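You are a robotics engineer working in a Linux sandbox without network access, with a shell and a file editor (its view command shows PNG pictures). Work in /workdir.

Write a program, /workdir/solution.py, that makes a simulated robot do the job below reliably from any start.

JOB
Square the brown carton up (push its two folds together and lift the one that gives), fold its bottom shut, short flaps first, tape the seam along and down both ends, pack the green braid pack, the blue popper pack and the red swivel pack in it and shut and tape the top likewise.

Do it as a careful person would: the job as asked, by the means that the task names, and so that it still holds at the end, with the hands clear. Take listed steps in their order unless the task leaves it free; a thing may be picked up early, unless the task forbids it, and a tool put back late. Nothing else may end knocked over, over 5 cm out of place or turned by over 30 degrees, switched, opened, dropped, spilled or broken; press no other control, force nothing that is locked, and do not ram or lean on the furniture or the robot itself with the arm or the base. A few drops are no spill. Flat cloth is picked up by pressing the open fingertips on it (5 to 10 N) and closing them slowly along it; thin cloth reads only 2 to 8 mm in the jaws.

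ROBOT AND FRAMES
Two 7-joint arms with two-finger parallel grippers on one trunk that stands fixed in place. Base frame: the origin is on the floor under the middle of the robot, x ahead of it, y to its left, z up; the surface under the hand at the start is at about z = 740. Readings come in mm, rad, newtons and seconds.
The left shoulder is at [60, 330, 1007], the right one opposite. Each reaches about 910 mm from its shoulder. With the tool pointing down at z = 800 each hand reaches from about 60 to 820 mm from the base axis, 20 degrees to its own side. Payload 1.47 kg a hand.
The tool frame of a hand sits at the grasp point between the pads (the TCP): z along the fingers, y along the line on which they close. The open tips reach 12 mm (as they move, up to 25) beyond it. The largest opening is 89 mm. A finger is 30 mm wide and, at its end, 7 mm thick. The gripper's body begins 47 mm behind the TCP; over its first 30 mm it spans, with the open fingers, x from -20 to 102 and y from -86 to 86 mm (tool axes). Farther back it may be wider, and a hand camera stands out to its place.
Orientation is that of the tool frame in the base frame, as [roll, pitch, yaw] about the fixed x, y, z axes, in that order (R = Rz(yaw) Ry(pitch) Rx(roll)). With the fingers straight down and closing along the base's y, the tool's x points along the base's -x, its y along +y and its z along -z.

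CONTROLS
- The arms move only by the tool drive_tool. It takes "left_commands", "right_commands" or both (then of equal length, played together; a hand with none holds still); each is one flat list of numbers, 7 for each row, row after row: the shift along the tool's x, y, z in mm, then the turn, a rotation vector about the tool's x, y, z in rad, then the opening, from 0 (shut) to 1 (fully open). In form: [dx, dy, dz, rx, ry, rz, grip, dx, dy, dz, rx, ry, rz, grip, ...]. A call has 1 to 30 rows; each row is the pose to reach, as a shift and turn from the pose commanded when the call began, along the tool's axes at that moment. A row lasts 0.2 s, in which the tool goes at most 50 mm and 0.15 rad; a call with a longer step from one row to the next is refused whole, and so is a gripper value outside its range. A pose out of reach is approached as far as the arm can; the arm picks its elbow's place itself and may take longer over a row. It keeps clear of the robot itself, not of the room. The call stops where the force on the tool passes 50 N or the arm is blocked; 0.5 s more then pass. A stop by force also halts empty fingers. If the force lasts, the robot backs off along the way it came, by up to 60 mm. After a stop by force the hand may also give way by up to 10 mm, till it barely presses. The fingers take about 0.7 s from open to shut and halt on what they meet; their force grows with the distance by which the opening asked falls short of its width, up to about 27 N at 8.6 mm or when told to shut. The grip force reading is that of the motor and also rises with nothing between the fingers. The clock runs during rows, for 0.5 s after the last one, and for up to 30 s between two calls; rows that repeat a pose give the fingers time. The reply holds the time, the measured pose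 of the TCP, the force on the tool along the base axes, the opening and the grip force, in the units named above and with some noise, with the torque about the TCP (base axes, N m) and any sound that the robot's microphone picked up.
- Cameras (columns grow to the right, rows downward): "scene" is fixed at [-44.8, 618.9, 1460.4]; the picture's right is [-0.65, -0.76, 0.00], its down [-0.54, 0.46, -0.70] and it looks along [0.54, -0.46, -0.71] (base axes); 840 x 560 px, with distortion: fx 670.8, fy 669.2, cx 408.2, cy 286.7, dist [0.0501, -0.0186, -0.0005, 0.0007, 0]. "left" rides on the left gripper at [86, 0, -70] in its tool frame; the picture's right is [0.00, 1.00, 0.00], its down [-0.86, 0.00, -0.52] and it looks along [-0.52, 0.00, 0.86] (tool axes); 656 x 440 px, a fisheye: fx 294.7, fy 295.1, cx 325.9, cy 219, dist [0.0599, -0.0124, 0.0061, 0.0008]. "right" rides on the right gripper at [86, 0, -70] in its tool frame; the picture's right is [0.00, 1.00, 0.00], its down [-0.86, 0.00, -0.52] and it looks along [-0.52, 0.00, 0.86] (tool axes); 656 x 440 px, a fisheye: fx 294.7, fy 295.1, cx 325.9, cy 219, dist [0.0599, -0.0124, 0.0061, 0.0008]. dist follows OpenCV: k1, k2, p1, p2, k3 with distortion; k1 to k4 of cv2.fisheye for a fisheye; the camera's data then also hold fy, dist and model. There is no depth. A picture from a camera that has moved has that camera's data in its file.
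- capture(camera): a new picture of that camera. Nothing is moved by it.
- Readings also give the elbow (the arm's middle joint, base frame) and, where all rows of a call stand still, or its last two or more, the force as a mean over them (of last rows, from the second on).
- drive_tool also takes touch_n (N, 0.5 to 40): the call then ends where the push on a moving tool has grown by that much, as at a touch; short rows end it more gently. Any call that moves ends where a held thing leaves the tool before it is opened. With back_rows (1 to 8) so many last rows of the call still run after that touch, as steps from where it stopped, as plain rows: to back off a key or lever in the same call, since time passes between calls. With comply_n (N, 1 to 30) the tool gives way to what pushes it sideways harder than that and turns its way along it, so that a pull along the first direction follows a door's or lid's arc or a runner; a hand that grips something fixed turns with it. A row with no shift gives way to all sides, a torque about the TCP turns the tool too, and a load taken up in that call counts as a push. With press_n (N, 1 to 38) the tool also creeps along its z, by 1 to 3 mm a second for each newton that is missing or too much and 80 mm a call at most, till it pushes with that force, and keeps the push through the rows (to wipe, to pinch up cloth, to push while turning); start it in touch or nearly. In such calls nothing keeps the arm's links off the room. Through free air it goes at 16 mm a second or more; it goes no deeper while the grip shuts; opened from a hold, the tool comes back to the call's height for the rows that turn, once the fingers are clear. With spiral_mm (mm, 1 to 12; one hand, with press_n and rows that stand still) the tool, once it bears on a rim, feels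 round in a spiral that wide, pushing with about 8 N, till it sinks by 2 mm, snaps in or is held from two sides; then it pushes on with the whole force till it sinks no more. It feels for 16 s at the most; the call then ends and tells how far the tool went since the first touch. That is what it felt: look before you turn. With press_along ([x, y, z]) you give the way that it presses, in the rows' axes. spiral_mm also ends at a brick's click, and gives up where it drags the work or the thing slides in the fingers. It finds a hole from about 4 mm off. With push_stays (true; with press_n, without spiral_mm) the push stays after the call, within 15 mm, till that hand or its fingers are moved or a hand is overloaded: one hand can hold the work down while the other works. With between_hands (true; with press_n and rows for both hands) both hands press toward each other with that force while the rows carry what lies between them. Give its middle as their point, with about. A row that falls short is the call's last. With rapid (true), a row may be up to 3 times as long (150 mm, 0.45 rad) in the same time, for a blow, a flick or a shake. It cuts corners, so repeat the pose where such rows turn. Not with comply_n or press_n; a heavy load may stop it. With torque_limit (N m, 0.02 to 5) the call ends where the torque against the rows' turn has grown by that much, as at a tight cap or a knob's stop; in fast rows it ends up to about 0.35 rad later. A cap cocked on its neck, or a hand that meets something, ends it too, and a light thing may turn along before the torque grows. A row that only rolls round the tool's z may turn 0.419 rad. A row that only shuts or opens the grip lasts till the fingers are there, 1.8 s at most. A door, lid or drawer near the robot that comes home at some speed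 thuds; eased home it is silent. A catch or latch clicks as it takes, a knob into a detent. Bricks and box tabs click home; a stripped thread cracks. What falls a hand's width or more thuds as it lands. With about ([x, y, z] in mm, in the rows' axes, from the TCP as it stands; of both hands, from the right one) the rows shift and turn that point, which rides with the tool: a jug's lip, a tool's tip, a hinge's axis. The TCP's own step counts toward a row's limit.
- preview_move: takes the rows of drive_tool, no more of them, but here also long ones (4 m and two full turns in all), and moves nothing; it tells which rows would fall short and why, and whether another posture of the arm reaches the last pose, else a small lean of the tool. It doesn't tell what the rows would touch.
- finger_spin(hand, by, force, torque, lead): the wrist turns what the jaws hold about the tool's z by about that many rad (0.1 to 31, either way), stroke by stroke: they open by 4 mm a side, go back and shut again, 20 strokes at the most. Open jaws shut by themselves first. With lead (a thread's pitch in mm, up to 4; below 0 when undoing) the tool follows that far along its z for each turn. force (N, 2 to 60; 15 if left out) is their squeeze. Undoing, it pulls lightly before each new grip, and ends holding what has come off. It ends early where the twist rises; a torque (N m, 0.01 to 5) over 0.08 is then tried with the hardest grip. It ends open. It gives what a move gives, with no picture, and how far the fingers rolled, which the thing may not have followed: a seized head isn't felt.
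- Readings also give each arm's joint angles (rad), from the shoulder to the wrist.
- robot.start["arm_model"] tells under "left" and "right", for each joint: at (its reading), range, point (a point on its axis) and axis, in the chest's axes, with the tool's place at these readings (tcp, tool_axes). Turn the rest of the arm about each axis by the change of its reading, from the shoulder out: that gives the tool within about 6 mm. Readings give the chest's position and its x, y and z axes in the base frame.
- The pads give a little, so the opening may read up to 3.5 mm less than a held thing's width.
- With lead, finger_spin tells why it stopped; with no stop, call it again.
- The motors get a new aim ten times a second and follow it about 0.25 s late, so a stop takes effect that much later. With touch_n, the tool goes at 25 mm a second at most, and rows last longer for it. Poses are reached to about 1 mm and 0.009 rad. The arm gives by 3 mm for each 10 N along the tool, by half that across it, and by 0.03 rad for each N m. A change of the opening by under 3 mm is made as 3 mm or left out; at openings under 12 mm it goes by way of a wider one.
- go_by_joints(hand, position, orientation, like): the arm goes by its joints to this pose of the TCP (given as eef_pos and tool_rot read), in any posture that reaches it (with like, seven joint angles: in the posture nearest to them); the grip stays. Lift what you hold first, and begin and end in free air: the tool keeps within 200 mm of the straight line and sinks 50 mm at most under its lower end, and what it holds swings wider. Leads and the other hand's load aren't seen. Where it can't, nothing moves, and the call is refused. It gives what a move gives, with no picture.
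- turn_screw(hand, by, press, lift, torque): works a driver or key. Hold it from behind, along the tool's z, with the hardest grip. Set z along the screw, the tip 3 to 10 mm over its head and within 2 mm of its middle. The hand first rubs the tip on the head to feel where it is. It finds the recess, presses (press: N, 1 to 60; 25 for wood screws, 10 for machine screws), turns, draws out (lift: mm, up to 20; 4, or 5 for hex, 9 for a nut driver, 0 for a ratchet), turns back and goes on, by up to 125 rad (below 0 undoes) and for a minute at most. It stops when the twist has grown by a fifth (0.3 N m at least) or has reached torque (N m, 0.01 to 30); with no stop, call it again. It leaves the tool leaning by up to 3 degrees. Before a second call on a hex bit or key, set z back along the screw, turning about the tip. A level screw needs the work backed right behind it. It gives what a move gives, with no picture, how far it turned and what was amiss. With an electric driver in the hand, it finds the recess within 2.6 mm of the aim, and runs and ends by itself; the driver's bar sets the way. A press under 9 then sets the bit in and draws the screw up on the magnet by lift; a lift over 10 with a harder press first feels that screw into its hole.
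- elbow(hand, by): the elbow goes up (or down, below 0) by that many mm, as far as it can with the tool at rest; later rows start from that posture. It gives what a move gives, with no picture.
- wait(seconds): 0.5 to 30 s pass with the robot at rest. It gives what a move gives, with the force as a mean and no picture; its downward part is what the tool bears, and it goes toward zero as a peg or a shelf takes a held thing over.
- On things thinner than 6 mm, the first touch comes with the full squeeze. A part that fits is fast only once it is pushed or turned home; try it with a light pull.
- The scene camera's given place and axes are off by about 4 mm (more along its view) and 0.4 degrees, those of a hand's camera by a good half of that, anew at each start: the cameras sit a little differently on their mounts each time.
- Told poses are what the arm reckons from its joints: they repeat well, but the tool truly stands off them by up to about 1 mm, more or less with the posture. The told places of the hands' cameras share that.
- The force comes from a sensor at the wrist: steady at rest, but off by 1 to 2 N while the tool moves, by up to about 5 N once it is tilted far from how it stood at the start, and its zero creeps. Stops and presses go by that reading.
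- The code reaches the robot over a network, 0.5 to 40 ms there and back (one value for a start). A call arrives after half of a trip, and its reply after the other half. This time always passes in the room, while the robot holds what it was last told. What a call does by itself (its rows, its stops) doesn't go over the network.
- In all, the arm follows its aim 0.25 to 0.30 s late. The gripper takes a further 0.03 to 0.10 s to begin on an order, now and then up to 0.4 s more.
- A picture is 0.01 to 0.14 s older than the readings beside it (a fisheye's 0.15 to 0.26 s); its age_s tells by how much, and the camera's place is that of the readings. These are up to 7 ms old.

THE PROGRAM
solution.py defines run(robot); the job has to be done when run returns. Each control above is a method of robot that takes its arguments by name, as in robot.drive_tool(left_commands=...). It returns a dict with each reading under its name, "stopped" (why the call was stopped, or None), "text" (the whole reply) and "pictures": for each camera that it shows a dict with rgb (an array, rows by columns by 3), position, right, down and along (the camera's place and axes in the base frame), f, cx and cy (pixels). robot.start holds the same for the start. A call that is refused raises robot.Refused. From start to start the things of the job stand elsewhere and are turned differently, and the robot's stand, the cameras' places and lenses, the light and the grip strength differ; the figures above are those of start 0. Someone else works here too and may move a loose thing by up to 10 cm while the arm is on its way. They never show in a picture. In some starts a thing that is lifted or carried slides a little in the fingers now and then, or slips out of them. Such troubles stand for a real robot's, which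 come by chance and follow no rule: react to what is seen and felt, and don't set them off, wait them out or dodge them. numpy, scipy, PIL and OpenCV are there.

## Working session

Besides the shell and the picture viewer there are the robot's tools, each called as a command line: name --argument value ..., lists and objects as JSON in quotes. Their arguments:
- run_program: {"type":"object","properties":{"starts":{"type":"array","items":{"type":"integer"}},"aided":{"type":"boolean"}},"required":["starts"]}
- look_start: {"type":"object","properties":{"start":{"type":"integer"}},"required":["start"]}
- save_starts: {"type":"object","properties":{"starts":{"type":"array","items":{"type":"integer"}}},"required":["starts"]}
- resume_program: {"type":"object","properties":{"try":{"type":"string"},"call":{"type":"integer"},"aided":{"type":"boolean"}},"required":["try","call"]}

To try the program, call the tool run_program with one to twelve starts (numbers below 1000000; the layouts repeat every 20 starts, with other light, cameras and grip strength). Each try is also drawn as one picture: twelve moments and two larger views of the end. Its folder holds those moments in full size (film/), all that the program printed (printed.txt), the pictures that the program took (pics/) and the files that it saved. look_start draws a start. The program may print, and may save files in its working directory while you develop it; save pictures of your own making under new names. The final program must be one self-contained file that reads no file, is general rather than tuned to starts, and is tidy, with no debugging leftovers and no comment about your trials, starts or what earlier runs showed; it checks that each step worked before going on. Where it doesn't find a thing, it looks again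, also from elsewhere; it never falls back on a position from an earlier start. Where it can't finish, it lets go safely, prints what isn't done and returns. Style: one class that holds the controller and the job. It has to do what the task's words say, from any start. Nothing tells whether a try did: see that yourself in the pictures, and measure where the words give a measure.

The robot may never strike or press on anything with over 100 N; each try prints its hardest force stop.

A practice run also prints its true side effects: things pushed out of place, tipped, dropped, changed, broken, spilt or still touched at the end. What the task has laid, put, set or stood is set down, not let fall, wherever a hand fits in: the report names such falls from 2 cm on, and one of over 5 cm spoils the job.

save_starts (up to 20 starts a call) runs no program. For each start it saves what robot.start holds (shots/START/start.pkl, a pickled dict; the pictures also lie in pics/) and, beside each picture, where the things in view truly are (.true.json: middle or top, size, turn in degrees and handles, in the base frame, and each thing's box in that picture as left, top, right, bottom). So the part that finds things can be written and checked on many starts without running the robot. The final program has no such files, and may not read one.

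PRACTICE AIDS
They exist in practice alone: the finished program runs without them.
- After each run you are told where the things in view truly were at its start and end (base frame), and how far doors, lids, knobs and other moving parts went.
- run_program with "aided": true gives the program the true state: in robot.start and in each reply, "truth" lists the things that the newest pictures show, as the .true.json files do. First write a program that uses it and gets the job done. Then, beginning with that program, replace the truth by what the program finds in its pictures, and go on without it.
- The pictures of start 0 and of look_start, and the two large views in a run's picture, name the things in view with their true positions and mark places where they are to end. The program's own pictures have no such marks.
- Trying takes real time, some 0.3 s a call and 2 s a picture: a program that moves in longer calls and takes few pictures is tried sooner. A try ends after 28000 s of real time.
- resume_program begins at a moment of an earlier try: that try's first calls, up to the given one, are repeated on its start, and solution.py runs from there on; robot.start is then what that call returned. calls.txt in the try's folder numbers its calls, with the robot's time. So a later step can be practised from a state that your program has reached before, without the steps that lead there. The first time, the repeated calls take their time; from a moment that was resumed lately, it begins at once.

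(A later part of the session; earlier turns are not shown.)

run_program --starts '[9,13,16,19,0,14]' --aided true

```text
start 9: the program ran to its end; ended at 1191 s after 755 calls; force stops 0; side effects: none; picture: runs/049_start9/film.png
truly, at the start (base frame, mm): brown carton middle [499.0, 184.0, 742.0], turned -102.0 degrees; green braid pack middle [645.0, -353.0, 769.0], turned -128.0 degrees; brown carton inside top [456.0, 194.0, 828.0], turned -102.0 degrees; blue popper pack middle [574.0, -298.0, 770.0], turned -128.0 degrees; red swivel pack middle [503.0, -243.0, 767.0], turned -128.0 degrees; order board middle [574.0, -298.0, 747.0], turned -128.0 degrees; brown carton right top flap middle [545.0, -35.0, 745.0], turned to -0.0 degrees (shut 90.0, open 0.0); brown carton back top flap middle [556.0, -1.0, 752.0], turned to 0.0 degrees (shut 90.0, open 0.0); brown carton left bottom flap middle [419.0, 237.0, 749.0], turned to 0.0 degrees (shut 90.0, open 0.0); brown carton front bottom flap middle [408.0, 204.0, 742.0], turned to 0.0 degrees (shut 90.0, open 0.0); brown carton right wall middle [457.0, -16.0, 745.0], turned to 2.0 degrees (shut 90.0, open 0.0); brown carton left wall middle [507.0, 219.0, 749.0], turned to 2.0 degrees (shut 90.0, open 0.0); brown carton back wall middle [464.0, 18.0, 752.0], turned to 178.0 degrees (shut 90.0, open 0.0); brown carton back bottom flap middle [372.0, 38.0, 752.0], turned to 0.0 degrees (shut 90.0, open 0.0); brown carton left top flap middle [595.0, 200.0, 749.0], turned to 0.0 degrees (shut 90.0, open 0.0); brown carton front top flap middle [591.0, 165.0, 742.0], turned to 0.0 degrees (shut 90.0, open 0.0)
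truly, at the end (base frame, mm): brown carton middle [526.0, 59.0, 792.0], turned -120.0 degrees; red tape gun middle [521.0, 472.0, 769.0], turned -2.0 degrees; brown carton right top flap middle [411.0, 34.0, 839.0], turned to 90.0 degrees (shut 90.0, open 0.0); brown carton right wall middle [389.0, -3.0, 792.0], turned to 89.8 degrees (shut 90.0, open 0.0); brown carton back top flap middle [413.0, 124.0, 843.0], turned to 90.2 degrees (shut 90.0, open 0.0); brown carton front top flap middle [488.0, 80.0, 843.0], turned to 90.3 degrees (shut 90.0, open 0.0); brown carton left wall middle [512.0, 208.0, 792.0], turned to 89.8 degrees (shut 90.0, open 0.0); brown carton left top flap middle [490.0, 170.0, 839.0], turned to 90.0 degrees (shut 90.0, open 0.0); brown carton back wall middle [375.0, 145.0, 792.0], turned to 90.2 degrees (shut 90.0, open 0.0); order board middle [574.0, -298.0, 747.0], turned -128.0 degrees
truly, parts that move: brown carton right top flap turns from 90 (shut) to 0 (open) degrees: -0 at the start, -0 to 121.7 on the way, 90 at the end; brown carton back top flap turns from 90 (shut) to 0 (open) degrees: 0 at the start, -1.2 to 90.3 on the way, 90.2 at the end; brown carton left bottom flap turns from 90 (shut) to 0 (open) degrees: 0 at the start, 0 to 123 on the way, 89.7 at the end; brown carton front bottom flap turns from 90 (shut) to 0 (open) degrees: 0 at the start, -2 to 90.3 on the way, 90 at the end; brown carton right wall turns from 90 (shut) to 0 (open) degrees: 2 at the start, 2 to 90.1 on the way, 89.8 at the end; brown carton left wall turns from 90 (shut) to 0 (open) degrees: 2 at the start, 2 to 134.1 on the way, 89.8 at the end; brown carton back wall turns from 90 (shut) to 0 (open) degrees: 178 at the start, 45.9 to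 178 on the way, 90.2 at the end; brown carton back bottom flap turns from 90 (shut) to 0 (open) degrees: 0 at the start, 0 to 90.3 on the way, 90 at the end
done

start 13: the program ran to its end; ended at 1229 s after 754 calls; force stops 0; side effects: none; picture: runs/049_start13/film.png
truly, at the start (base frame, mm): brown carton middle [477.0, 196.0, 742.0], turned -84.0 degrees; green braid pack middle [387.0, -321.0, 769.0], turned 115.0 degrees; brown carton inside top [433.0, 191.0, 828.0], turned -84.0 degrees; blue popper pack middle [468.0, -283.0, 770.0], turned 115.0 degrees; red swivel pack middle [550.0, -245.0, 767.0], turned 115.0 degrees; order board middle [468.0, -283.0, 747.0], turned 115.0 degrees; brown carton right bottom flap middle [409.0, -17.0, 745.0], turned to -0.0 degrees (shut 90.0, open 0.0); brown carton back bottom flap middle [402.0, 17.0, 752.0], turned to 0.0 degrees (shut 90.0, open 0.0); brown carton back wall middle [495.0, 27.0, 752.0], turned to 178.0 degrees (shut 90.0, open 0.0); brown carton back top flap middle [588.0, 37.0, 752.0], turned to 0.0 degrees (shut 90.0, open 0.0); brown carton left bottom flap middle [384.0, 221.0, 749.0], turned to 0.0 degrees (shut 90.0, open 0.0); brown carton left wall middle [473.0, 231.0, 749.0], turned to 2.0 degrees (shut 90.0, open 0.0); brown carton front bottom flap middle [384.0, 186.0, 742.0], turned to 0.0 degrees (shut 90.0, open 0.0); brown carton left top flap middle [563.0, 241.0, 749.0], turned to 0.0 degrees (shut 90.0, open 0.0); brown carton front top flap middle [570.0, 206.0, 742.0], turned to 0.0 degrees (shut 90.0, open 0.0); carton leaflet middle [754.0, 83.0, 873.0], turned -91.0 degrees
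truly, at the end (base frame, mm): brown carton middle [527.0, 57.0, 792.0], turned -120.0 degrees; red tape gun middle [508.0, 478.0, 769.0], turned 34.0 degrees; brown carton right top flap middle [412.0, 33.0, 839.0], turned to 90.0 degrees (shut 90.0, open 0.0); brown carton right wall middle [390.0, -4.0, 792.0], turned to 89.9 degrees (shut 90.0, open 0.0); brown carton left wall middle [513.0, 207.0, 792.0], turned to 89.9 degrees (shut 90.0, open 0.0); brown carton back top flap middle [414.0, 123.0, 843.0], turned to 90.2 degrees (shut 90.0, open 0.0); brown carton left top flap middle [491.0, 169.0, 839.0], turned to 90.0 degrees (shut 90.0, open 0.0); brown carton front top flap middle [489.0, 79.0, 843.0], turned to 90.3 degrees (shut 90.0, open 0.0); brown carton back wall middle [376.0, 145.0, 792.0], turned to 90.1 degrees (shut 90.0, open 0.0); order board middle [468.0, -283.0, 747.0], turned 115.0 degrees
truly, parts that move: brown carton right bottom flap turns from 90 (shut) to 0 (open) degrees: -0 at the start, -0 to 121.9 on the way, 89.7 at the end; brown carton back bottom flap turns from 90 (shut) to 0 (open) degrees: 0 at the start, 0 to 90.3 on the way, 90 at the end; brown carton back wall turns from 90 (shut) to 0 (open) degrees: 178 at the start, 45.1 to 178 on the way, 90.1 at the end; brown carton back top flap turns from 90 (shut) to 0 (open) degrees: 0 at the start, -2.1 to 90.3 on the way, 90.2 at the end; brown carton left bottom flap turns from 90 (shut) to 0 (open) degrees: 0 at the start, 0 to 121.4 on the way, 89.7 at the end; brown carton left wall turns from 90 (shut) to 0 (open) degrees: 2 at the start, 2 to 134.9 on the way, 89.9 at the end; brown carton front bottom flap turns from 90 (shut) to 0 (open) degrees: 0 at the start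, -3 to 90.3 on the way, 90 at the end; brown carton left top flap turns from 90 (shut) to 0 (open) degrees: 0 at the start, 0 to 120.9 on the way, 90 at the end
moved green 13
moved blue 64
moved blue 12
done

start 16: the program ran to its end; ended at 1159 s after 702 calls; force stops 0; side effects: none; picture: runs/049_start16/film.png
truly, at the start (base frame, mm): green braid pack middle [508.0, -306.0, 769.0], turned 141.0 degrees; brown carton inside top [484.0, 251.0, 828.0], turned -89.0 degrees; blue popper pack middle [564.0, -236.0, 770.0], turned 141.0 degrees; red swivel pack middle [620.0, -166.0, 767.0], turned 141.0 degrees; brown carton left bottom flap middle [439.0, 286.0, 749.0], turned to 0.0 degrees (shut 90.0, open 0.0); brown carton front bottom flap middle [435.0, 251.0, 742.0], turned to 0.0 degrees (shut 90.0, open 0.0); brown carton left wall middle [529.0, 287.0, 749.0], turned to 2.0 degrees (shut 90.0, open 0.0); brown carton left top flap middle [619.0, 288.0, 749.0], turned to 0.0 degrees (shut 90.0, open 0.0); brown carton front top flap middle [623.0, 252.0, 742.0], turned to 0.0 degrees (shut 90.0, open 0.0); brown carton back bottom flap middle [437.0, 81.0, 752.0], turned to 0.0 degrees (shut 90.0, open 0.0); brown carton back wall middle [530.0, 82.0, 752.0], turned to 178.0 degrees (shut 90.0, open 0.0); red tape gun middle [575.0, 500.0, 769.0], turned 10.0 degrees; brown carton right bottom flap middle [441.0, 46.0, 745.0], turned to -0.0 degrees (shut 90.0, open 0.0); brown carton right wall middle [531.0, 46.0, 745.0], turned to 2.0 degrees (shut 90.0, open 0.0); brown carton back top flap middle [624.0, 83.0, 752.0], turned to 0.0 degrees (shut 90.0, open 0.0); brown carton right top flap middle [621.0, 47.0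, 745.0], turned to -0.0 degrees (shut 90.0, open 0.0)
truly, at the end (base frame, mm): brown carton middle [572.0, 58.0, 792.0], turned -120.0 degrees; brown carton right top flap middle [457.0, 33.0, 839.0], turned to 90.0 degrees (shut 90.0, open 0.0); brown carton left top flap middle [536.0, 169.0, 839.0], turned to 90.0 degrees (shut 90.0, open 0.0); brown carton right wall middle [436.0, -5.0, 792.0], turned to 89.8 degrees (shut 90.0, open 0.0); brown carton back top flap middle [459.0, 122.0, 843.0], turned to 90.2 degrees (shut 90.0, open 0.0); brown carton left wall middle [558.0, 206.0, 792.0], turned to 89.8 degrees (shut 90.0, open 0.0); brown carton front top flap middle [535.0, 79.0, 843.0], turned to 90.3 degrees (shut 90.0, open 0.0); brown carton back wall middle [421.0, 144.0, 792.0], turned to 90.2 degrees (shut 90.0, open 0.0); red tape gun middle [577.0, 502.0, 769.0], turned 9.0 degrees; order board middle [564.0, -236.0, 747.0], turned 141.0 degrees; carton leaflet middle [855.0, 150.0, 873.0], turned -90.0 degrees
truly, parts that move: brown carton left bottom flap turns from 90 (shut) to 0 (open) degrees: 0 at the start, 0 to 123 on the way, 89.7 at the end; brown carton front bottom flap turns from 90 (shut) to 0 (open) degrees: 0 at the start, -2.6 to 90.3 on the way, 90 at the end; brown carton left wall turns from 90 (shut) to 0 (open) degrees: 2 at the start, 2 to 134.9 on the way, 89.8 at the end; brown carton left top flap turns from 90 (shut) to 0 (open) degrees: 0 at the start, 0 to 121.5 on the way, 90 at the end; brown carton front top flap turns from 90 (shut) to 0 (open) degrees: 0 at the start, -1.5 to 90.3 on the way, 90.3 at the end; brown carton back bottom flap turns from 90 (shut) to 0 (open) degrees: 0 at the start, 0 to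 90.3 on the way, 90 at the end; brown carton back wall turns from 90 (shut) to 0 (open) degrees: 178 at the start, 45.1 to 178 on the way, 90.2 at the end; brown carton right bottom flap turns from 90 (shut) to 0 (open) degrees: -0 at the start, -0 to 123.3 on the way, 89.7 at the end
done

start 19: the program ran to its end; ended at 1381 s after 849 calls; force stops 0; side effects: none; picture: runs/049_start19/film.png
truly, at the start (base frame, mm): brown carton middle [482.0, 280.0, 742.0], turned -77.0 degrees; green braid pack middle [626.0, -134.0, 769.0], turned -58.0 degrees; brown carton inside top [438.0, 270.0, 828.0], turned -77.0 degrees; blue popper pack middle [549.0, -182.0, 770.0], turned -58.0 degrees; red swivel pack middle [473.0, -229.0, 767.0], turned -58.0 degrees; order board middle [549.0, -182.0, 747.0], turned -58.0 degrees; brown carton left bottom flap middle [386.0, 294.0, 749.0], turned to 0.0 degrees (shut 90.0, open 0.0); brown carton front bottom flap middle [390.0, 259.0, 742.0], turned to 0.0 degrees (shut 90.0, open 0.0); brown carton right bottom flap middle [441.0, 60.0, 745.0], turned to -0.0 degrees (shut 90.0, open 0.0); brown carton left wall middle [474.0, 314.0, 749.0], turned to 2.0 degrees (shut 90.0, open 0.0); brown carton back bottom flap middle [429.0, 93.0, 752.0], turned to 0.0 degrees (shut 90.0, open 0.0); brown carton back wall middle [520.0, 115.0, 752.0], turned to 178.0 degrees (shut 90.0, open 0.0); brown carton left top flap middle [561.0, 335.0, 749.0], turned to 0.0 degrees (shut 90.0, open 0.0); brown carton front top flap middle [573.0, 301.0, 742.0], turned to 0.0 degrees (shut 90.0, open 0.0); brown carton back top flap middle [612.0, 136.0, 752.0], turned to 0.0 degrees (shut 90.0, open 0.0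)
truly, at the end (base frame, mm): brown carton middle [525.0, 91.0, 792.0], turned -120.0 degrees; brown carton right top flap middle [410.0, 66.0, 839.0], turned to 90.0 degrees (shut 90.0, open 0.0); brown carton left top flap middle [489.0, 203.0, 839.0], turned to 90.0 degrees (shut 90.0, open 0.0); brown carton right wall middle [388.0, 29.0, 792.0], turned to 89.9 degrees (shut 90.0, open 0.0); brown carton back top flap middle [412.0, 156.0, 843.0], turned to 90.2 degrees (shut 90.0, open 0.0); brown carton left wall middle [511.0, 240.0, 792.0], turned to 89.9 degrees (shut 90.0, open 0.0); brown carton back wall middle [374.0, 178.0, 792.0], turned to 90.1 degrees (shut 90.0, open 0.0); brown carton front top flap middle [487.0, 113.0, 843.0], turned to 90.3 degrees (shut 90.0, open 0.0); brown carton back bottom flap middle [412.0, 156.0, 742.0], turned to 90.0 degrees (shut 90.0, open 0.0); red tape gun middle [526.0, 577.0, 769.0], turned -3.0 degrees; order board middle [549.0, -182.0, 747.0], turned -58.0 degrees
truly, parts that move: brown carton left bottom flap turns from 90 (shut) to 0 (open) degrees: 0 at the start, 0 to 123.2 on the way, 89.7 at the end; brown carton front bottom flap turns from 90 (shut) to 0 (open) degrees: 0 at the start, -2.1 to 90.3 on the way, 90 at the end; brown carton right bottom flap turns from 90 (shut) to 0 (open) degrees: -0 at the start, -0 to 120.1 on the way, 89.7 at the end; brown carton left wall turns from 90 (shut) to 0 (open) degrees: 2 at the start, 2 to 134.5 on the way, 89.9 at the end; brown carton back bottom flap turns from 90 (shut) to 0 (open) degrees: 0 at the start, 0 to 90.3 on the way, 90 at the end; brown carton back wall turns from 90 (shut) to 0 (open) degrees: 178 at the start, 45.5 to 178 on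 the way, 90.1 at the end; brown carton left top flap turns from 90 (shut) to 0 (open) degrees: 0 at the start, 0 to 122.7 on the way, 90 at the end; brown carton front top flap turns from 90 (shut) to 0 (open) degrees: 0 at the start, -1.4 to 90.3 on the way, 90.3 at the end
moved green 33
FAILED packing the green pack call 387 no room beside the green pack
moved blue 17
FAILED taping the top call 658 the left arm finds no way
done

start 0: the program ran to its end; ended at 781 s after 490 calls; force stops 0; side effects: none; picture: runs/049_start0/film.png
truly, at the start (base frame, mm): brown carton middle [486.0, 350.0, 742.0], turned -105.0 degrees; green braid pack middle [538.0, -26.0, 769.0], turned -14.0 degrees; brown carton inside top [443.0, 361.0, 828.0], turned -105.0 degrees; blue popper pack middle [516.0, -113.0, 770.0], turned -14.0 degrees; red swivel pack middle [494.0, -200.0, 767.0], turned -14.0 degrees; brown carton left bottom flap middle [409.0, 407.0, 749.0], turned to 0.0 degrees (shut 90.0, open 0.0); brown carton front bottom flap middle [395.0, 374.0, 742.0], turned to 0.0 degrees (shut 90.0, open 0.0); order board middle [516.0, -113.0, 747.0], turned -14.0 degrees; brown carton left wall middle [495.0, 383.0, 749.0], turned to 2.0 degrees (shut 90.0, open 0.0); brown carton back top flap middle [532.0, 161.0, 752.0], turned to 0.0 degrees (shut 90.0, open 0.0); brown carton back wall middle [441.0, 186.0, 752.0], turned to 178.0 degrees (shut 90.0, open 0.0); brown carton back bottom flap middle [351.0, 211.0, 752.0], turned to 0.0 degrees (shut 90.0, open 0.0); brown carton right bottom flap middle [345.0, 176.0, 745.0], turned to -0.0 degrees (shut 90.0, open 0.0); brown carton left top flap middle [582.0, 360.0, 749.0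], turned to 0.0 degrees (shut 90.0, open 0.0); brown carton front top flap middle [576.0, 325.0, 742.0], turned to 0.0 degrees (shut 90.0, open 0.0); carton leaflet middle [757.0, 180.0, 873.0], turned -89.0 degrees
truly, at the end (base frame, mm): brown carton middle [367.0, 251.0, 876.0], turned -120.0 degrees; green braid pack middle [538.0, -26.0, 769.0], turned -14.0 degrees; brown carton inside top [442.0, 207.0, 921.0], turned -120.0 degrees; blue popper pack middle [516.0, -113.0, 770.0], turned -14.0 degrees; brown carton left bottom flap middle [481.0, 275.0, 923.0], turned to 90.0 degrees (shut 90.0, open 0.0); brown carton right bottom flap middle [402.0, 139.0, 923.0], turned to 90.0 degrees (shut 90.0, open 0.0); brown carton left wall middle [503.0, 312.0, 876.0], turned to 89.8 degrees (shut 90.0, open 0.0); brown carton right wall middle [381.0, 102.0, 876.0], turned to 89.8 degrees (shut 90.0, open 0.0); brown carton front bottom flap middle [404.0, 229.0, 927.0], turned to 90.2 degrees (shut 90.0, open 0.0); brown carton back bottom flap middle [480.0, 185.0, 927.0], turned to 90.3 degrees (shut 90.0, open 0.0); brown carton back wall middle [517.0, 163.0, 876.0], turned to 90.2 degrees (shut 90.0, open 0.0); brown carton left top flap middle [503.0, 312.0, 787.0], turned to -0.0 degrees (shut 90.0, open 0.0); brown carton right top flap middle [381.0, 102.0, 787.0], turned to -0.0 degrees (shut 90.0, open 0.0); brown carton front top flap middle [367.0, 251.0, 783.0], turned to 0.4 degrees (shut 90.0, open 0.0); brown carton back top flap middle [516.0, 164.0, 783.0], turned to 1.2 degrees (shut 90.0, open 0.0); carton leaflet middle [757.0, 180.0, 873.0], turned -89.0 degrees
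truly, parts that move: brown carton left bottom flap turns from 90 (shut) to 0 (open) degrees: 0 at the start, 0 to 123.3 on the way, 90 at the end; brown carton front bottom flap turns from 90 (shut) to 0 (open) degrees: 0 at the start, -3.3 to 90.3 on the way, 90.2 at the end; brown carton left wall turns from 90 (shut) to 0 (open) degrees: 2 at the start, 2 to 134.8 on the way, 89.8 at the end; brown carton back top flap turns from 90 (shut) to 0 (open) degrees: 0 at the start, 0 to 2.7 on the way, 1.2 at the end; brown carton back wall turns from 90 (shut) to 0 (open) degrees: 178 at the start, 45.2 to 178 on the way, 90.2 at the end; brown carton back bottom flap turns from 90 (shut) to 0 (open) degrees: 0 at the start, 0 to 90.3 on the way, 90.3 at the end; brown carton right bottom flap turns from 90 (shut) to 0 (open) degrees: -0 at the start, -0 to 122.6 on the way, 90 at the end; brown carton left top flap turns from 90 (shut) to 0 (open) degrees: 0 at the start, 0 to 0 on the way, -0 at the end
FAILED standing it upright call 346 a move was stopped: out of reach
FAILED standing it upright call 372 a move was stopped: out of reach
FAILED standing it upright call 398 a move was stopped: out of reach
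FAILED standing it upright call 429 a move was stopped: out of reach
FAILED standing it upright call 455 a move was stopped: out of reach
FAILED standing it upright call 486 a move was stopped: stopped in row 3 (right hand): the arm was blocked (arm near the robot
GAVE UP standing it upright

start 14: the program ran to its end; ended at 1230 s after 732 calls; force stops 0; side effects: none; picture: runs/049_start14/film.png
truly, at the start (base frame, mm): brown carton middle [615.0, 285.0, 742.0], turned -90.0 degrees; green braid pack middle [609.0, -109.0, 769.0], turned -8.0 degrees; brown carton inside top [570.0, 285.0, 828.0], turned -90.0 degrees; blue popper pack middle [597.0, -198.0, 770.0], turned -8.0 degrees; red swivel pack middle [585.0, -287.0, 767.0], turned -8.0 degrees; brown carton front bottom flap middle [521.0, 285.0, 742.0], turned to 0.0 degrees (shut 90.0, open 0.0); brown carton left bottom flap middle [525.0, 320.0, 749.0], turned to 0.0 degrees (shut 90.0, open 0.0); brown carton back bottom flap middle [521.0, 115.0, 752.0], turned to 0.0 degrees (shut 90.0, open 0.0); brown carton left wall middle [615.0, 320.0, 749.0], turned to 2.0 degrees (shut 90.0, open 0.0); brown carton right bottom flap middle [525.0, 80.0, 745.0], turned to -0.0 degrees (shut 90.0, open 0.0); brown carton back wall middle [615.0, 115.0, 752.0], turned to 178.0 degrees (shut 90.0, open 0.0); order board middle [597.0, -198.0, 747.0], turned -8.0 degrees; brown carton left top flap middle [705.0, 320.0, 749.0], turned to 0.0 degrees (shut 90.0, open 0.0); brown carton front top flap middle [709.0, 285.0, 742.0], turned to 0.0 degrees (shut 90.0, open 0.0); brown carton back top flap middle [709.0, 115.0, 752.0], turned to 0.0 degrees (shut 90.0, open 0.0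); red tape gun middle [625.0, 550.0, 769.0], turned 10.0 degrees
truly, at the end (base frame, mm): brown carton middle [623.0, 79.0, 792.0], turned -120.0 degrees; brown carton right top flap middle [508.0, 54.0, 839.0], turned to 90.0 degrees (shut 90.0, open 0.0); brown carton left top flap middle [587.0, 190.0, 839.0], turned to 90.0 degrees (shut 90.0, open 0.0); brown carton right wall middle [487.0, 17.0, 792.0], turned to 89.8 degrees (shut 90.0, open 0.0); brown carton back top flap middle [510.0, 144.0, 843.0], turned to 90.2 degrees (shut 90.0, open 0.0); brown carton left wall middle [609.0, 228.0, 792.0], turned to 89.8 degrees (shut 90.0, open 0.0); brown carton front top flap middle [586.0, 101.0, 843.0], turned to 90.3 degrees (shut 90.0, open 0.0); brown carton back wall middle [472.0, 166.0, 792.0], turned to 90.2 degrees (shut 90.0, open 0.0); red tape gun middle [619.0, 546.0, 769.0], turned 9.0 degrees; order board middle [597.0, -198.0, 747.0], turned -8.0 degrees; carton leaflet middle [905.0, 200.0, 873.0], turned -90.0 degrees
truly, parts that move: brown carton front bottom flap turns from 90 (shut) to 0 (open) degrees: 0 at the start, -2.3 to 90.3 on the way, 90 at the end; brown carton left bottom flap turns from 90 (shut) to 0 (open) degrees: 0 at the start, 0 to 123.1 on the way, 89.7 at the end; brown carton back bottom flap turns from 90 (shut) to 0 (open) degrees: 0 at the start, 0 to 90.3 on the way, 90 at the end; brown carton left wall turns from 90 (shut) to 0 (open) degrees: 2 at the start, 2 to 135 on the way, 89.8 at the end; brown carton right bottom flap turns from 90 (shut) to 0 (open) degrees: -0 at the start, -0 to 119.8 on the way, 89.7 at the end; brown carton back wall turns from 90 (shut) to 0 (open) degrees: 178 at the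 start, 45 to 178 on the way, 90.2 at the end; brown carton left top flap turns from 90 (shut) to 0 (open) degrees: 0 at the start, 0 to 122.3 on the way, 90 at the end; brown carton front top flap turns from 90 (shut) to 0 (open) degrees: 0 at the start, -1.4 to 90.3 on the way, 90.3 at the end
moved green 35
FAILED packing the green pack call 390 no room beside the green pack
moved blue 15
moved blue 12
moved blue 11
moved blue 11
done
```

```bash
/workdir/dev/sm 49 "FAILED|VISBAD|MOVED|COST|NOROUTE|SWINGFAIL|not found|tape \[|spot|room" 170
```

```text
#### 049_start0
   SWINGFAIL left [-59, -65, 32, 136, 36, 72, 0]
   spot [445. 212.] back [615. 267.]
   COST 7.7 right [2, -20, 51, 146, 51, 8, 107]
   seek carton 0 [457, 244, 740] -18 sup 0.159 VISBAD err -1.0 -0.7 0.0 -2.6
   box [457, 244] -17.6 w90  sup 0.159 VISBAD err -1.0 -0.7 0.0 -2.6 
   tape [-0.02, -0.01, -0.01] False
   tape [0.73, 0.73, 0.74] True
   SWINGFAIL left [-11, -4, -14, 99, -76, 13, 129]
   COST 8.6 left [23, -52, -58, 149, -62, 26, 23]
   tape [0.67, 0.73, 0.66, 0.72, 0.66, 0.71, 0.65, 0.73, 0.64, 0.74, 0.46, 0.7] True
   COST 5.6 right [1, -44, 60, 151, 43, 21, 141]
FAILED standing it upright a move was stopped: out of reach
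   COST 5.2 right [2, -43, 59, 152, 39, 20, 145]
FAILED standing it upright a move was stopped: out of reach
   COST 4.9 right [1, -45, 60, 151, 43, 21, 141]
FAILED standing it upright a move was stopped: out of reach
   COST 4.8 right [3, -45, 59, 152, 40, 21, 144]
FAILED standing it upright a move was stopped: out of reach
   COST 5.0 right [3, -44, 58, 152, 38, 21, 146]
FAILED standing it upright a move was stopped: out of reach
   COST 4.7 right [2, -46, 60, 152, 42, 21, 143]
FAILED standing it upright a move was stopped: stopped in row 3 (right hand): the arm was blocked (arm near the robot's body); the commanded pose is now the measured one
#### 049_start13
   seek green pack 0 [388, -319, 754] -60 sup 0.305 VISBAD err 1.0 -1.5 0.0 5.1
   spot [450 100] back [637. 112.]
   tape [-0.02, 0.0, 0.01] False
   tape [0.76, 0.75, 0.76] True
   COST 2.6 left [-27, -44, 32, 120, 52, 65, 150]
   tape [0.66, 0.71, 0.65, 0.7, 0.64, 0.7, 0.62, 0.72, 0.64, 0.73, 0.38, 0.69] True
   COST 3.3 right [-10, -38, 35, 143, -137, -32, -70]
   room 43 carton 176
   MOVED green 13
   room 43 carton 175
   room 42 carton 175
   room 45 carton 177
   seek blue pack 0 [414, -315, 754] -64 sup 0.224 VISBAD err -0.2 -8.2 0.0 1.3
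   room 105 carton 207
   MOVED blue 64
   room 115 carton 211
   MOVED blue 12
   room 115 carton 211
   room 975 carton 208
   room 975 carton 207
   tape [-0.01, -0.01, 0.0] False
   tape [0.75, 0.74, 0.73] True
   COST 2.4 left [-19, -44, 33, 134, 54, 51, 145]
   tape [0.64, 0.69, 0.63, 0.68, 0.64, 0.7, 0.6, 0.7, 0.59, 0.69, 0.47, 0.65] True
#### 049_start14
   spot [547. 122.] back [769. 201.]
   tape [-0.02, -0.02, -0.01] False
   tape [0.78, 0.78, 0.78] True
   SWINGFAIL left [-37, 15, 17, 91, -83, 8, 142]
   COST 2.9 left [57, -36, -76, 131, -63, 22, 30]
   tape [0.7, 0.72, 0.7, 0.73, 0.67, 0.73, 0.66, 0.73, 0.67, 0.75, 0.38, 0.61] True
   COST 2.5 right [-4, -31, 45, 151, 50, 14, 112]
   seek blue pack 0 [614, -200, 754] -8 sup 0.228 VISBAD err 17.5 0.8 0.0 -0.2
   room 42 carton 45
   room 13 carton 77
   MOVED green 35
FAILED packing the green pack no room beside the green pack
   room 12 carton 129
   seek blue pack 0 [583, -196, 754] -7 sup 0.287 VISBAD err -14.2 -0.0 0.0 0.6
   room 12 carton 128
   MOVED blue 15
   room 13 carton 129
   MOVED blue 12
   seek blue pack 0 [583, -196, 754] -7 sup 0.285 VISBAD err -14.0 0.2 0.0 0.5
   room 12 carton 127
   MOVED blue 11
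   room 25 carton 148
   MOVED blue 11
   seek blue pack 0 [613, -220, 754] -8 sup 0.198 VISBAD err 18.1 0.4 0.0 0.1
   room 32 carton 77
   room 33 carton 76
   room 25 carton 148
   room 25 carton 148
   MOVED box [7. 4.] -2
   room 975 carton 227
   seek board 0 [597, -178, 740] -8 sup 0.104 VISBAD err -2.5 19.4 0.0 -0.1
   room 975 carton 228
   tape [-0.03, -0.01, -0.0] False
   tape [0.76, 0.76, 0.78] True
   tape [0.7, 0.72, 0.68, 0.71, 0.66, 0.71, 0.59, 0.69, 0.58, 0.7, 0.47, 0.59] True
#### 049_start16
   spot [495. 100.] back [680. 167.]
   MOVED box [-7. -0.] 1
   tape [-0.02, -0.01, -0.01] False
   tape [0.75, 0.76, 0.78] True
   COST 2.0 left [-19, -36, 30, 122, 50, 48, 149]
   SWINGFAIL left [-29, 0, 5, 101, -41, 22, 134]
   SWINGFAIL left [-31, -1, 4, 109, -132, -20, 146]
   COST 17.0 left [44, -41, -59, 140, -59, 30, 32]
   tape [0.69, 0.74, 0.68, 0.74, 0.66, 0.75, 0.63, 0.75, 0.65, 0.76, 0.41, 0.68] True
   COST 2.7 right [10, -43, 36, 162, 42, 17, 123]
   seek blue pack 0 [576, -248, 754] -38 sup 0.233 VISBAD err -16.9 1.2 0.0 0.6
   room 42 carton 239
   seek board 0 [577, -223, 740] -39 sup 0.112 VISBAD err -1.5 -18.1 0.0 -0.1
   room 41 carton 238
   room 45 carton 142
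   room 45 carton 142
   room 975 carton 130
   seek board 0 [549, -250, 740] -39 sup 0.110 VISBAD err 3.0 20.2 0.0 0.1
   room 975 carton 130
   tape [-0.01, 0.0, 0.0] False
   tape [0.75, 0.77, 0.78] True
   tape [0.69, 0.72, 0.67, 0.73, 0.63, 0.72, 0.58, 0.72, 0.59, 0.75, 0.45, 0.64] True
#### 049_start19
   spot [450. 133.] back [655. 198.]
   MOVED box [-8.  0.] 2
   tape [-0.03, -0.01, -0.01] False
   tape [0.76, 0.79, 0.78] True
   tape [0.69, 0.73, 0.67, 0.75, 0.62, 0.75, 0.59, 0.73, 0.6, 0.77, 0.38, 0.69] True
   room 43 carton 117
   room 15 carton 105
   MOVED green 33
FAILED packing the green pack no room beside the green pack
   room 17 carton 108
   room 17 carton 108
   room 27 carton 118
   room 35 carton 105
   seek blue pack 0 [543, -207, 754] -58 sup 0.191 VISBAD err 18.4 -0.1 0.0 0.1
   room 35 carton 105
   room 26 carton 120
   MOVED blue 17
   room 27 carton 121
   room 27 carton 120
   MOVED box [6. 4.] -2
   room 975 carton 225
   room 975 carton 225
   tape [-0.04, -0.02, -0.01] False
   SWINGFAIL left [-75, 5, 38, 113, -100, -28, 105]
   SWINGFAIL left [-75, 5, 38, 113, -100, -28, 105]
   SWINGFAIL left [-75, 5, 38, 113, -100, -28, 105]
   SWINGFAIL left [-75, 5, 38, 113, -100, -28, 105]
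   SWINGFAIL left [-75, 5, 38, 113, -100, -28, 105]
   SWINGFAIL left [-75, 5, 38, 113, -100, -28, 105]
   SWINGFAIL left [-75, 5, 38, 113, -100, -28, 105]
   SWINGFAIL left [-75, 5, 38, 113, -100, -28, 105]
   SWINGFAIL left [-75, 5, 38, 113, -100, -28, 105]
FAILED taping the top the left arm finds no way
   tape [-0.01, 0.01, -0.02, -0.02, -0.03, 0.0, -0.02, -0.02, -0.01, -0.01, 0.02, 0.01] False
   tape [-0.02, -0.02, -0.02] False
   tape [0.67, 0.68, 0.69] True
   tape [0.69, 0.66, 0.67, 0.64, 0.66, 0.63, 0.63, 0.62, 0.63, 0.66, 0.37, 0.56] True
#### 049_start9
   spot [450 100] back [635. 100.]
   tape [-0.0, 0.01, 0.01] False
   tape [0.79, 0.79, 0.8] True
   COST 2.8 left [104, -58, -39, 121, -57, 67, -135]
   tape [0.66, 0.73, 0.66, 0.74, 0.64, 0.73, 0.61, 0.76, 0.62, 0.78, 0.41, 0.66] True
   COST 3.0 right [-30, -50, 42, 147, -114, -47, -94]
   seek carton 0 [447, 96, 740] -31 sup 0.169 VISBAD err -1.1 -6.6 0.0 -1.6
   box [447, 96] -30.6 w90 [90, 90, 90, 90] sup 0.169 VISBAD err -1.1 -6.6 0.0 -1.6 
   room 43 carton 272
   room 43 carton 273
   room 45 carton 207
   room 46 carton 208
   MOVED box [8. 7.] -3
   room 975 carton 95
   room 975 carton 96
   tape [-0.01, -0.01, 0.0] False
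   SWINGFAIL left [-42, -5, 9, 117, -105, -21, 114]
   SWINGFAIL left [-42, -5, 9, 117, -105, -21, 114]
   SWINGFAIL left [-42, -5, 9, 117, -105, -21, 114]
   SWINGFAIL left [-42, -5, 9, 117, -105, -21, 114]
   SWINGFAIL left [-42, -5, 9, 117, -105, -21, 114]
   SWINGFAIL left [-42, -5, 9, 117, -105, -21, 114]
   tape [0.76, 0.77, 0.78] True
   COST 2.2 left [-47, -26, 45, 111, -125, -58, -43]
   tape [0.65, 0.71, 0.64, 0.71, 0.61, 0.71, 0.56, 0.73, 0.56, 0.75, 0.48, 0.62] True
```

```bash
cd /workdir/runs/049_start0; awk '/^== 4/{f=1} f' log.txt | head -n 62 | cut -c1-260
```

```text
== 4 standing it upright call 327
328 532s dr carry/set_grip:302 L[432, 411, 1090] f[-0.5, 0.3, 0.6] o49 R[321, 48, 1090] f[-0.7, -0.7, 0.2] o48  
   preview left hand would fall short: row 5, 6, 7 (row 5: joint 2, 7 at its end (1 is at the shoulder); short by 3.0 mm and 0.349 
   route left 0 4 [75, -88, -66, 113, -19, 89, -65] [-7, 16, -21, 98, 42, 90, 14] 0.0s
335 540s dr travel/travel:349 L[550, 401, 995] f[-0.5, 0.2, 0.7] o49  
   preview right hand would fall short: row 5, 6, 7 (row 5: joint 6 at its end (1 is at the shoulder); short by 4.0 mm and 0.279 ra
   route right 0 4 [49, -33, 12, 158, 21, -7, -12] [1, -44, 60, 151, 43, 21, 141] 0.0s
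342 547s dr travel/travel:349 R[333, 24, 996] f[-0.1, -0.2, 0.4] o48  
   COST 5.6 right [1, -44, 60, 151, 43, 21, 141]
   seek carton 0 [444, 210, 740] -31 sup 0.181 err -0.3 -2.2 0.0 -0.8
   box [444, 210] -30.8 w90 [90, 90, 90, 90] sup 0.181 err -0.3 -2.2 0.0 -0.8 
345 551s dr turn_to/carry:1032 L[526, 358, 882] f[-0.6, 0.3, 0.8] o49 R[350, 67, 881] f[-1.1, -0.4, 0.7] o48  
346 553s dr turn_to/carry:1034 L[516, 342, 883] f[-0.4, 0.8, 1.0] o49 R[358, 80, 882] f[-0.6, -0.4, 0.6] o48 <w90 90,90,90,90 [369, 254, 876] -30/90> right hand out of reach, approached as far as the arm can: row 4 (row 4: the arm would meet the robot's body; 
FAILED standing it upright a move was stopped: out of reach
347 554s wa let_go/back_off:416 L[516, 342, 883] f[-0.7, 0.5, 0.9] o49 R[358, 80, 882] f[-0.6, -0.3, 0.6] o48  
348 556s dr let_go/back_off:425 L[515, 351, 902] f[-0.8, 0.7, 0.6] o49 R[349, 77, 900] f[-0.9, -0.4, 0.3] o48  
349 560s dr let_go/back_off:425 L[515, 350, 1079] f[-0.8, 0.5, 0.8] o49 R[348, 77, 1080] f[-0.7, -0.1, 0.4] o48  
350 560s dr survey/survey:744 R[349, 77, 1120] f[-0.5, 0.1, 0.9] o48  
352 564s dr travel/travel:349 R[411, -210, 1140] f[-1.0, 0.6, 0.4] o89  
355 566s dr travel/travel:349 R[446, -199, 1195] f[-0.4, 0.1, 0.3] o89  
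357 567s dr survey/survey:744 L[515, 350, 1120] f[-0.6, 0.3, 0.2] o49  
359 570s dr travel/travel:349 L[412, 360, 1139] f[-1.0, 0.6, -0.5] o89  
362 572s dr travel/travel:349 L[446, 349, 1195] f[-1.2, 0.8, 0.0] o89  
   seek carton 0 [443, 212, 740] -30 sup 0.204 err -1.7 0.9 0.0 -0.4
   seek tape gun 0 [497, 596, 769] 15 sup 0.284 
   seek green pack 0 [538, -26, 754] -15 sup 0.331 err -0.5 0.4 0.0 -0.5
   seek blue pack 0 [516, -112, 754] -14 sup 0.349 err -0.6 1.2 0.0 -0.3
   seek red pack 0 [493, -200, 754] -15 sup 0.417 err -0.6 -0.3 0.0 -0.8
   sizes {'green': (85, 52, 30), 'blue': (135, 42, 32), 'red': (72, 48, 26)}
364 584s dr carry/set_grip:302 L[446, 349, 1195] f[-0.8, 0.6, 0.0] o49 R[446, -199, 1195] f[-0.6, -0.4, 0.4] o48  
366 587s dr travel/travel:349 L[550, 402, 997] f[-1.0, 0.5, 1.2] o49  
368 591s dr travel/travel:349 R[330, 26, 996] f[-0.6, -0.4, 0.4] o48  
   COST 5.2 right [2, -43, 59, 152, 39, 20, 145]
   seek carton 0 [443, 208, 740] -31 sup 0.181 err -0.1 -2.4 0.0 -0.8
   box [443, 208] -30.8 w90 [90, 90, 90, 90] sup 0.181 err -0.1 -2.4 0.0 -0.8 
371 596s dr turn_to/carry:1032 L[525, 356, 883] f[-0.9, 0.3, 0.4] o49 R[351, 66, 882] f[-1.0, -0.5, 0.8] o48  
372 597s dr turn_to/carry:1034 L[515, 340, 883] f[-1.1, 0.5, 1.1] o48 R[359, 80, 882] f[-1.0, -0.4, 0.3] o48 <w90 90,90,90,90 [368, 253, 876] -30/90> right hand out of reach, approached as far as the arm can: row 4 (row 4: the arm would meet the robot's body; 
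FAILED standing it upright a move was stopped: out of reach
373 599s wa let_go/back_off:416 L[515, 340, 883] f[-1.2, 0.3, 0.9] o49 R[359, 80, 882] f[-0.8, -0.3, 0.4] o48  
374 601s dr let_go/back_off:425 L[514, 349, 903] f[-1.1, 0.2, 1.0] o49 R[349, 77, 901] f[-0.3, -0.2, 0.5] o48  
375 603s dr let_go/back_off:425 L[513, 348, 1080] f[-0.7, 0.5, 0.7] o49 R[348, 76, 1080] f[-0.9, -0.3, 0.5] o48  
376 604s dr survey/survey:744 R[349, 76, 1120] f[-0.8, -0.3, 0.3] o48  
378 607s dr travel/travel:349 R[459, -210, 1140] f[-1.0, -0.2, 0.1] o89  
381 609s dr travel/travel:349 R[446, -247, 1197] f[-0.4, -0.1, -0.3] o89  
383 611s dr survey/survey:744 L[514, 348, 1121] f[-0.7, 0.4, 0.3] o49  
385 614s dr travel/travel:349 L[459, 360, 1140] f[-0.9, 0.8, -0.1] o89  
388 615s dr travel/travel:349 L[446, 398, 1198] f[-1.2, 0.1, 0.4] o89  
   seek carton 0 [441, 210, 740] -30 sup 0.196 err -1.6 -0.3 0.0 -0.4
   seek tape gun 0 [496, 596, 769] 15 sup 0.297 
   seek green pack 0 [538, -26, 754] -15 sup 0.324 err -0.5 0.3 0.0 -0.6
   seek blue pack 0 [516, -112, 754] -14 sup 0.324 err -0.7 0.8 0.0 -0.3
   seek red pack 0 [493, -200, 754] -15 sup 0.412 err -0.9 -0.3 0.0 -0.8
   sizes {'green': (85, 52, 30), 'blue': (135, 42, 32), 'red': (72, 48, 26)}
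390 627s dr carry/set_grip:302 L[446, 398, 1197] f[-1.1, 0.3, 0.2] o49 R[446, -248, 1197] f[-0.5, -0.2, 0.4] o48  
392 630s dr travel/travel:349 L[548, 400, 996] f[-0.5, 0.4, 0.4] o48  
394 634s dr travel/travel:349 R[328, 24, 998] f[-0.6, -0.8, 0.5] o48  
   COST 4.9 right [1, -45, 60, 151, 43, 21, 141]
   seek carton 0 [441, 207, 740] -31 sup 0.179 err -0.3 -3.1 0.0 -1.1
   box [441, 207] -31.1 w90 [90, 90, 90, 90] sup 0.179 err -0.3 -3.1 0.0 -1.1 
397 638s dr turn_to/carry:1032 L[524, 354, 884] f[-0.5, 0.3, 0.7] o49 R[348, 66, 883] f[-1.1, -0.7, 0.2] o48  
398 640s dr turn_to/carry:1034 L[514, 338, 884] f[-0.3, 0.9, 0.8] o49 R[355, 76, 884] f[-0.7, -0.5, 0.2] o48 <w90 90,90,90,90 [367, 251, 876] -30/90> right hand out of reach, approached as far as the arm can: row 4 (row 4: the arm would meet the robot's body; 
FAILED standing it upright a move was stopped: out of reach
```

```bash
cd /workdir/runs/049_start0; sed -n '/^346 /p;/^486 /p' log.txt | cut -c1-500; grep -n "^346\b" calls.txt | cut -c1-600; cd ../049_start19; grep -n -B6 -A12 "SWINGFAIL" log.txt | head -n 40 | cut -c1-250
```

```text
346 553s dr turn_to/carry:1034 L[516, 342, 883] f[-0.4, 0.8, 1.0] o49 R[358, 80, 882] f[-0.6, -0.4, 0.6] o48 <w90 90,90,90,90 [369, 254, 876] -30/90> right hand out of reach, approached as far as the arm can: row 4 (row 4: the arm would meet the robot's body; short by 5.0 mm and 0.0 rad)
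486 775s dr turn_to/carry:1034 L[520, 348, 883] f[-0.4, -0.1, 0.9] o48 R[349, 68, 882] f[-1.0, -0.5, 0.4] o48  stopped in row 3 (right hand): the arm was blocked (arm near the robot's body); the commanded pose is now the measured one
346:346 552.9 s drive_tool
544-   box [449, 132] -30.0 w90 [88, 88, 51, 51] sup 0.104 err 0.4 -0.7 0.0 -0.0 
545-654 1106s dr tack/hold_down:1255 R[413, 70, 936] f[0.7, 0.2, -0.2] o58  
546-655 1109s dr tack/hold_down:1256 R[414, 71, 879] f[-0.1, 0.4, 6.9] o59 <w90 89,89,81,81 [524, 90, 792] -30/90> 
547-656 1111s dr tack/hold_down:1257 R[414, 71, 868] f[-1.3, -0.6, 13.0] o60 <w90 90,90,90,90 [524, 90, 792] -30/90> 
548-   route left 0 5 [-82, 3, 32, 112, -136, -47, 101] [-77, 3, 53, 99, 52, 79, 129] 0.2s
549-   REFUSED go_by_joints it found no way there; nothing moved
550:   SWINGFAIL left [-75, 5, 38, 113, -100, -28, 105]
551-   route left 1 4 [-75, 5, 38, 113, -100, -28, 105] [-54, 2, 29, 99, 53, 80, 129] 0.0s
552-   REFUSED go_by_joints it found no way there; nothing moved
553:   SWINGFAIL left [-75, 5, 38, 113, -100, -28, 105]
554-   route left 2 4 [-75, 5, 38, 113, -100, -28, 105] [-18, 2, -8, 99, 55, 81, 128] 0.0s
555-   REFUSED go_by_joints it found no way there; nothing moved
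556:   SWINGFAIL left [-75, 5, 38, 113, -100, -28, 105]
557-   route left 3 4 [-75, 5, 38, 113, -100, -28, 105] [7, 2, -34, 99, 56, 82, 128] 0.0s
558-   REFUSED go_by_joints it found no way there; nothing moved
559:   SWINGFAIL left [-75, 5, 38, 113, -100, -28, 105]
560-   route left 4 4 [-75, 5, 38, 113, -100, -28, 105] [34, 4, -63, 99, 58, 84, 127] 0.0s
561-   REFUSED go_by_joints it found no way there; nothing moved
562:   SWINGFAIL left [-75, 5, 38, 113, -100, -28, 105]
563-   route left 5 5 [-75, 5, 38, 113, -100, -28, 105] [77, -31, -83, 102, 22, 63, 147] 0.0s
564-   REFUSED go_by_joints it found no way there; nothing moved
565:   SWINGFAIL left [-75, 5, 38, 113, -100, -28, 105]
566-   route left 6 5 [-75, 5, 38, 113, -100, -28, 105] [50, 23, -93, 97, 74, 100, 121] 0.0s
567-   REFUSED go_by_joints it found no way there; nothing moved
568:   SWINGFAIL left [-75, 5, 38, 113, -100, -28, 105]
569-   route left 7 7 [-75, 5, 38, 113, -100, -28, 105] [42, 48, -108, 97, 97, 124, 119] 0.1s
570-   REFUSED go_by_joints it found no way there; nothing moved
571:   SWINGFAIL left [-75, 5, 38, 113, -100, -28, 105]
572-   route left 8 4 [-75, 5, 38, 113, -100, -28, 105] [-77, 3, 53, 99, 52, 79, 129] 0.0s
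573-   REFUSED go_by_joints it found no way there; nothing moved
574:   SWINGFAIL left [-75, 5, 38, 113, -100, -28, 105]
575-FAILED taping the top the left arm finds no way
576-659 1116s wa let_go/back_off:416 L[610, 537, 1108] f[0.4, -0.9, -5.5] o22 R[414, 71, 868] f[-1.7, -0.8, 13.4] o60  
577-660 1117s dr let_go/back_off:425 L[610, 537, 1108] f[0.4, -0.9, -5.6] o22 R[414, 71, 868] f[-1.5, -1.0, 13.4] o60  
578-661 1118s dr let_go/back_off:425 L[610, 537, 1108] f[0.4, -0.9, -5.5] o22 R[414, 71, 868] f[-1.4, -0.7, 13.5] o60  
579-662 1120s dr let_go/back_off:425 R[411, 66, 884] f[2.0, 1.7, 3.6] o58 <w90 89,89,77,76 [524, 90, 792] -30/90> 
580-663 1121s dr let_go/back_off:425 R[411, 64, 929] f[0.8, 0.0, -0.2] o58 <w90 88,88,53,53 [524, 90, 792] -30/90> stopped in row 3 (right hand): the held thing left the tool; the commanded pose is now the measured one
581-664 1123s dr let_go/back_off:425 R[411, 66, 1080] f[1.1, -0.2, -0.4] o58  
582-   route left 0 6 [-75, 5, 38, 113, -99, -28, 105] [-69, -24, 28, 140, 68, 44, -88] 0.0s
583-673 1133s dr travel/travel:349 L[470, 563, 1029] f[0.3, -0.7, -5.1] o22  
```

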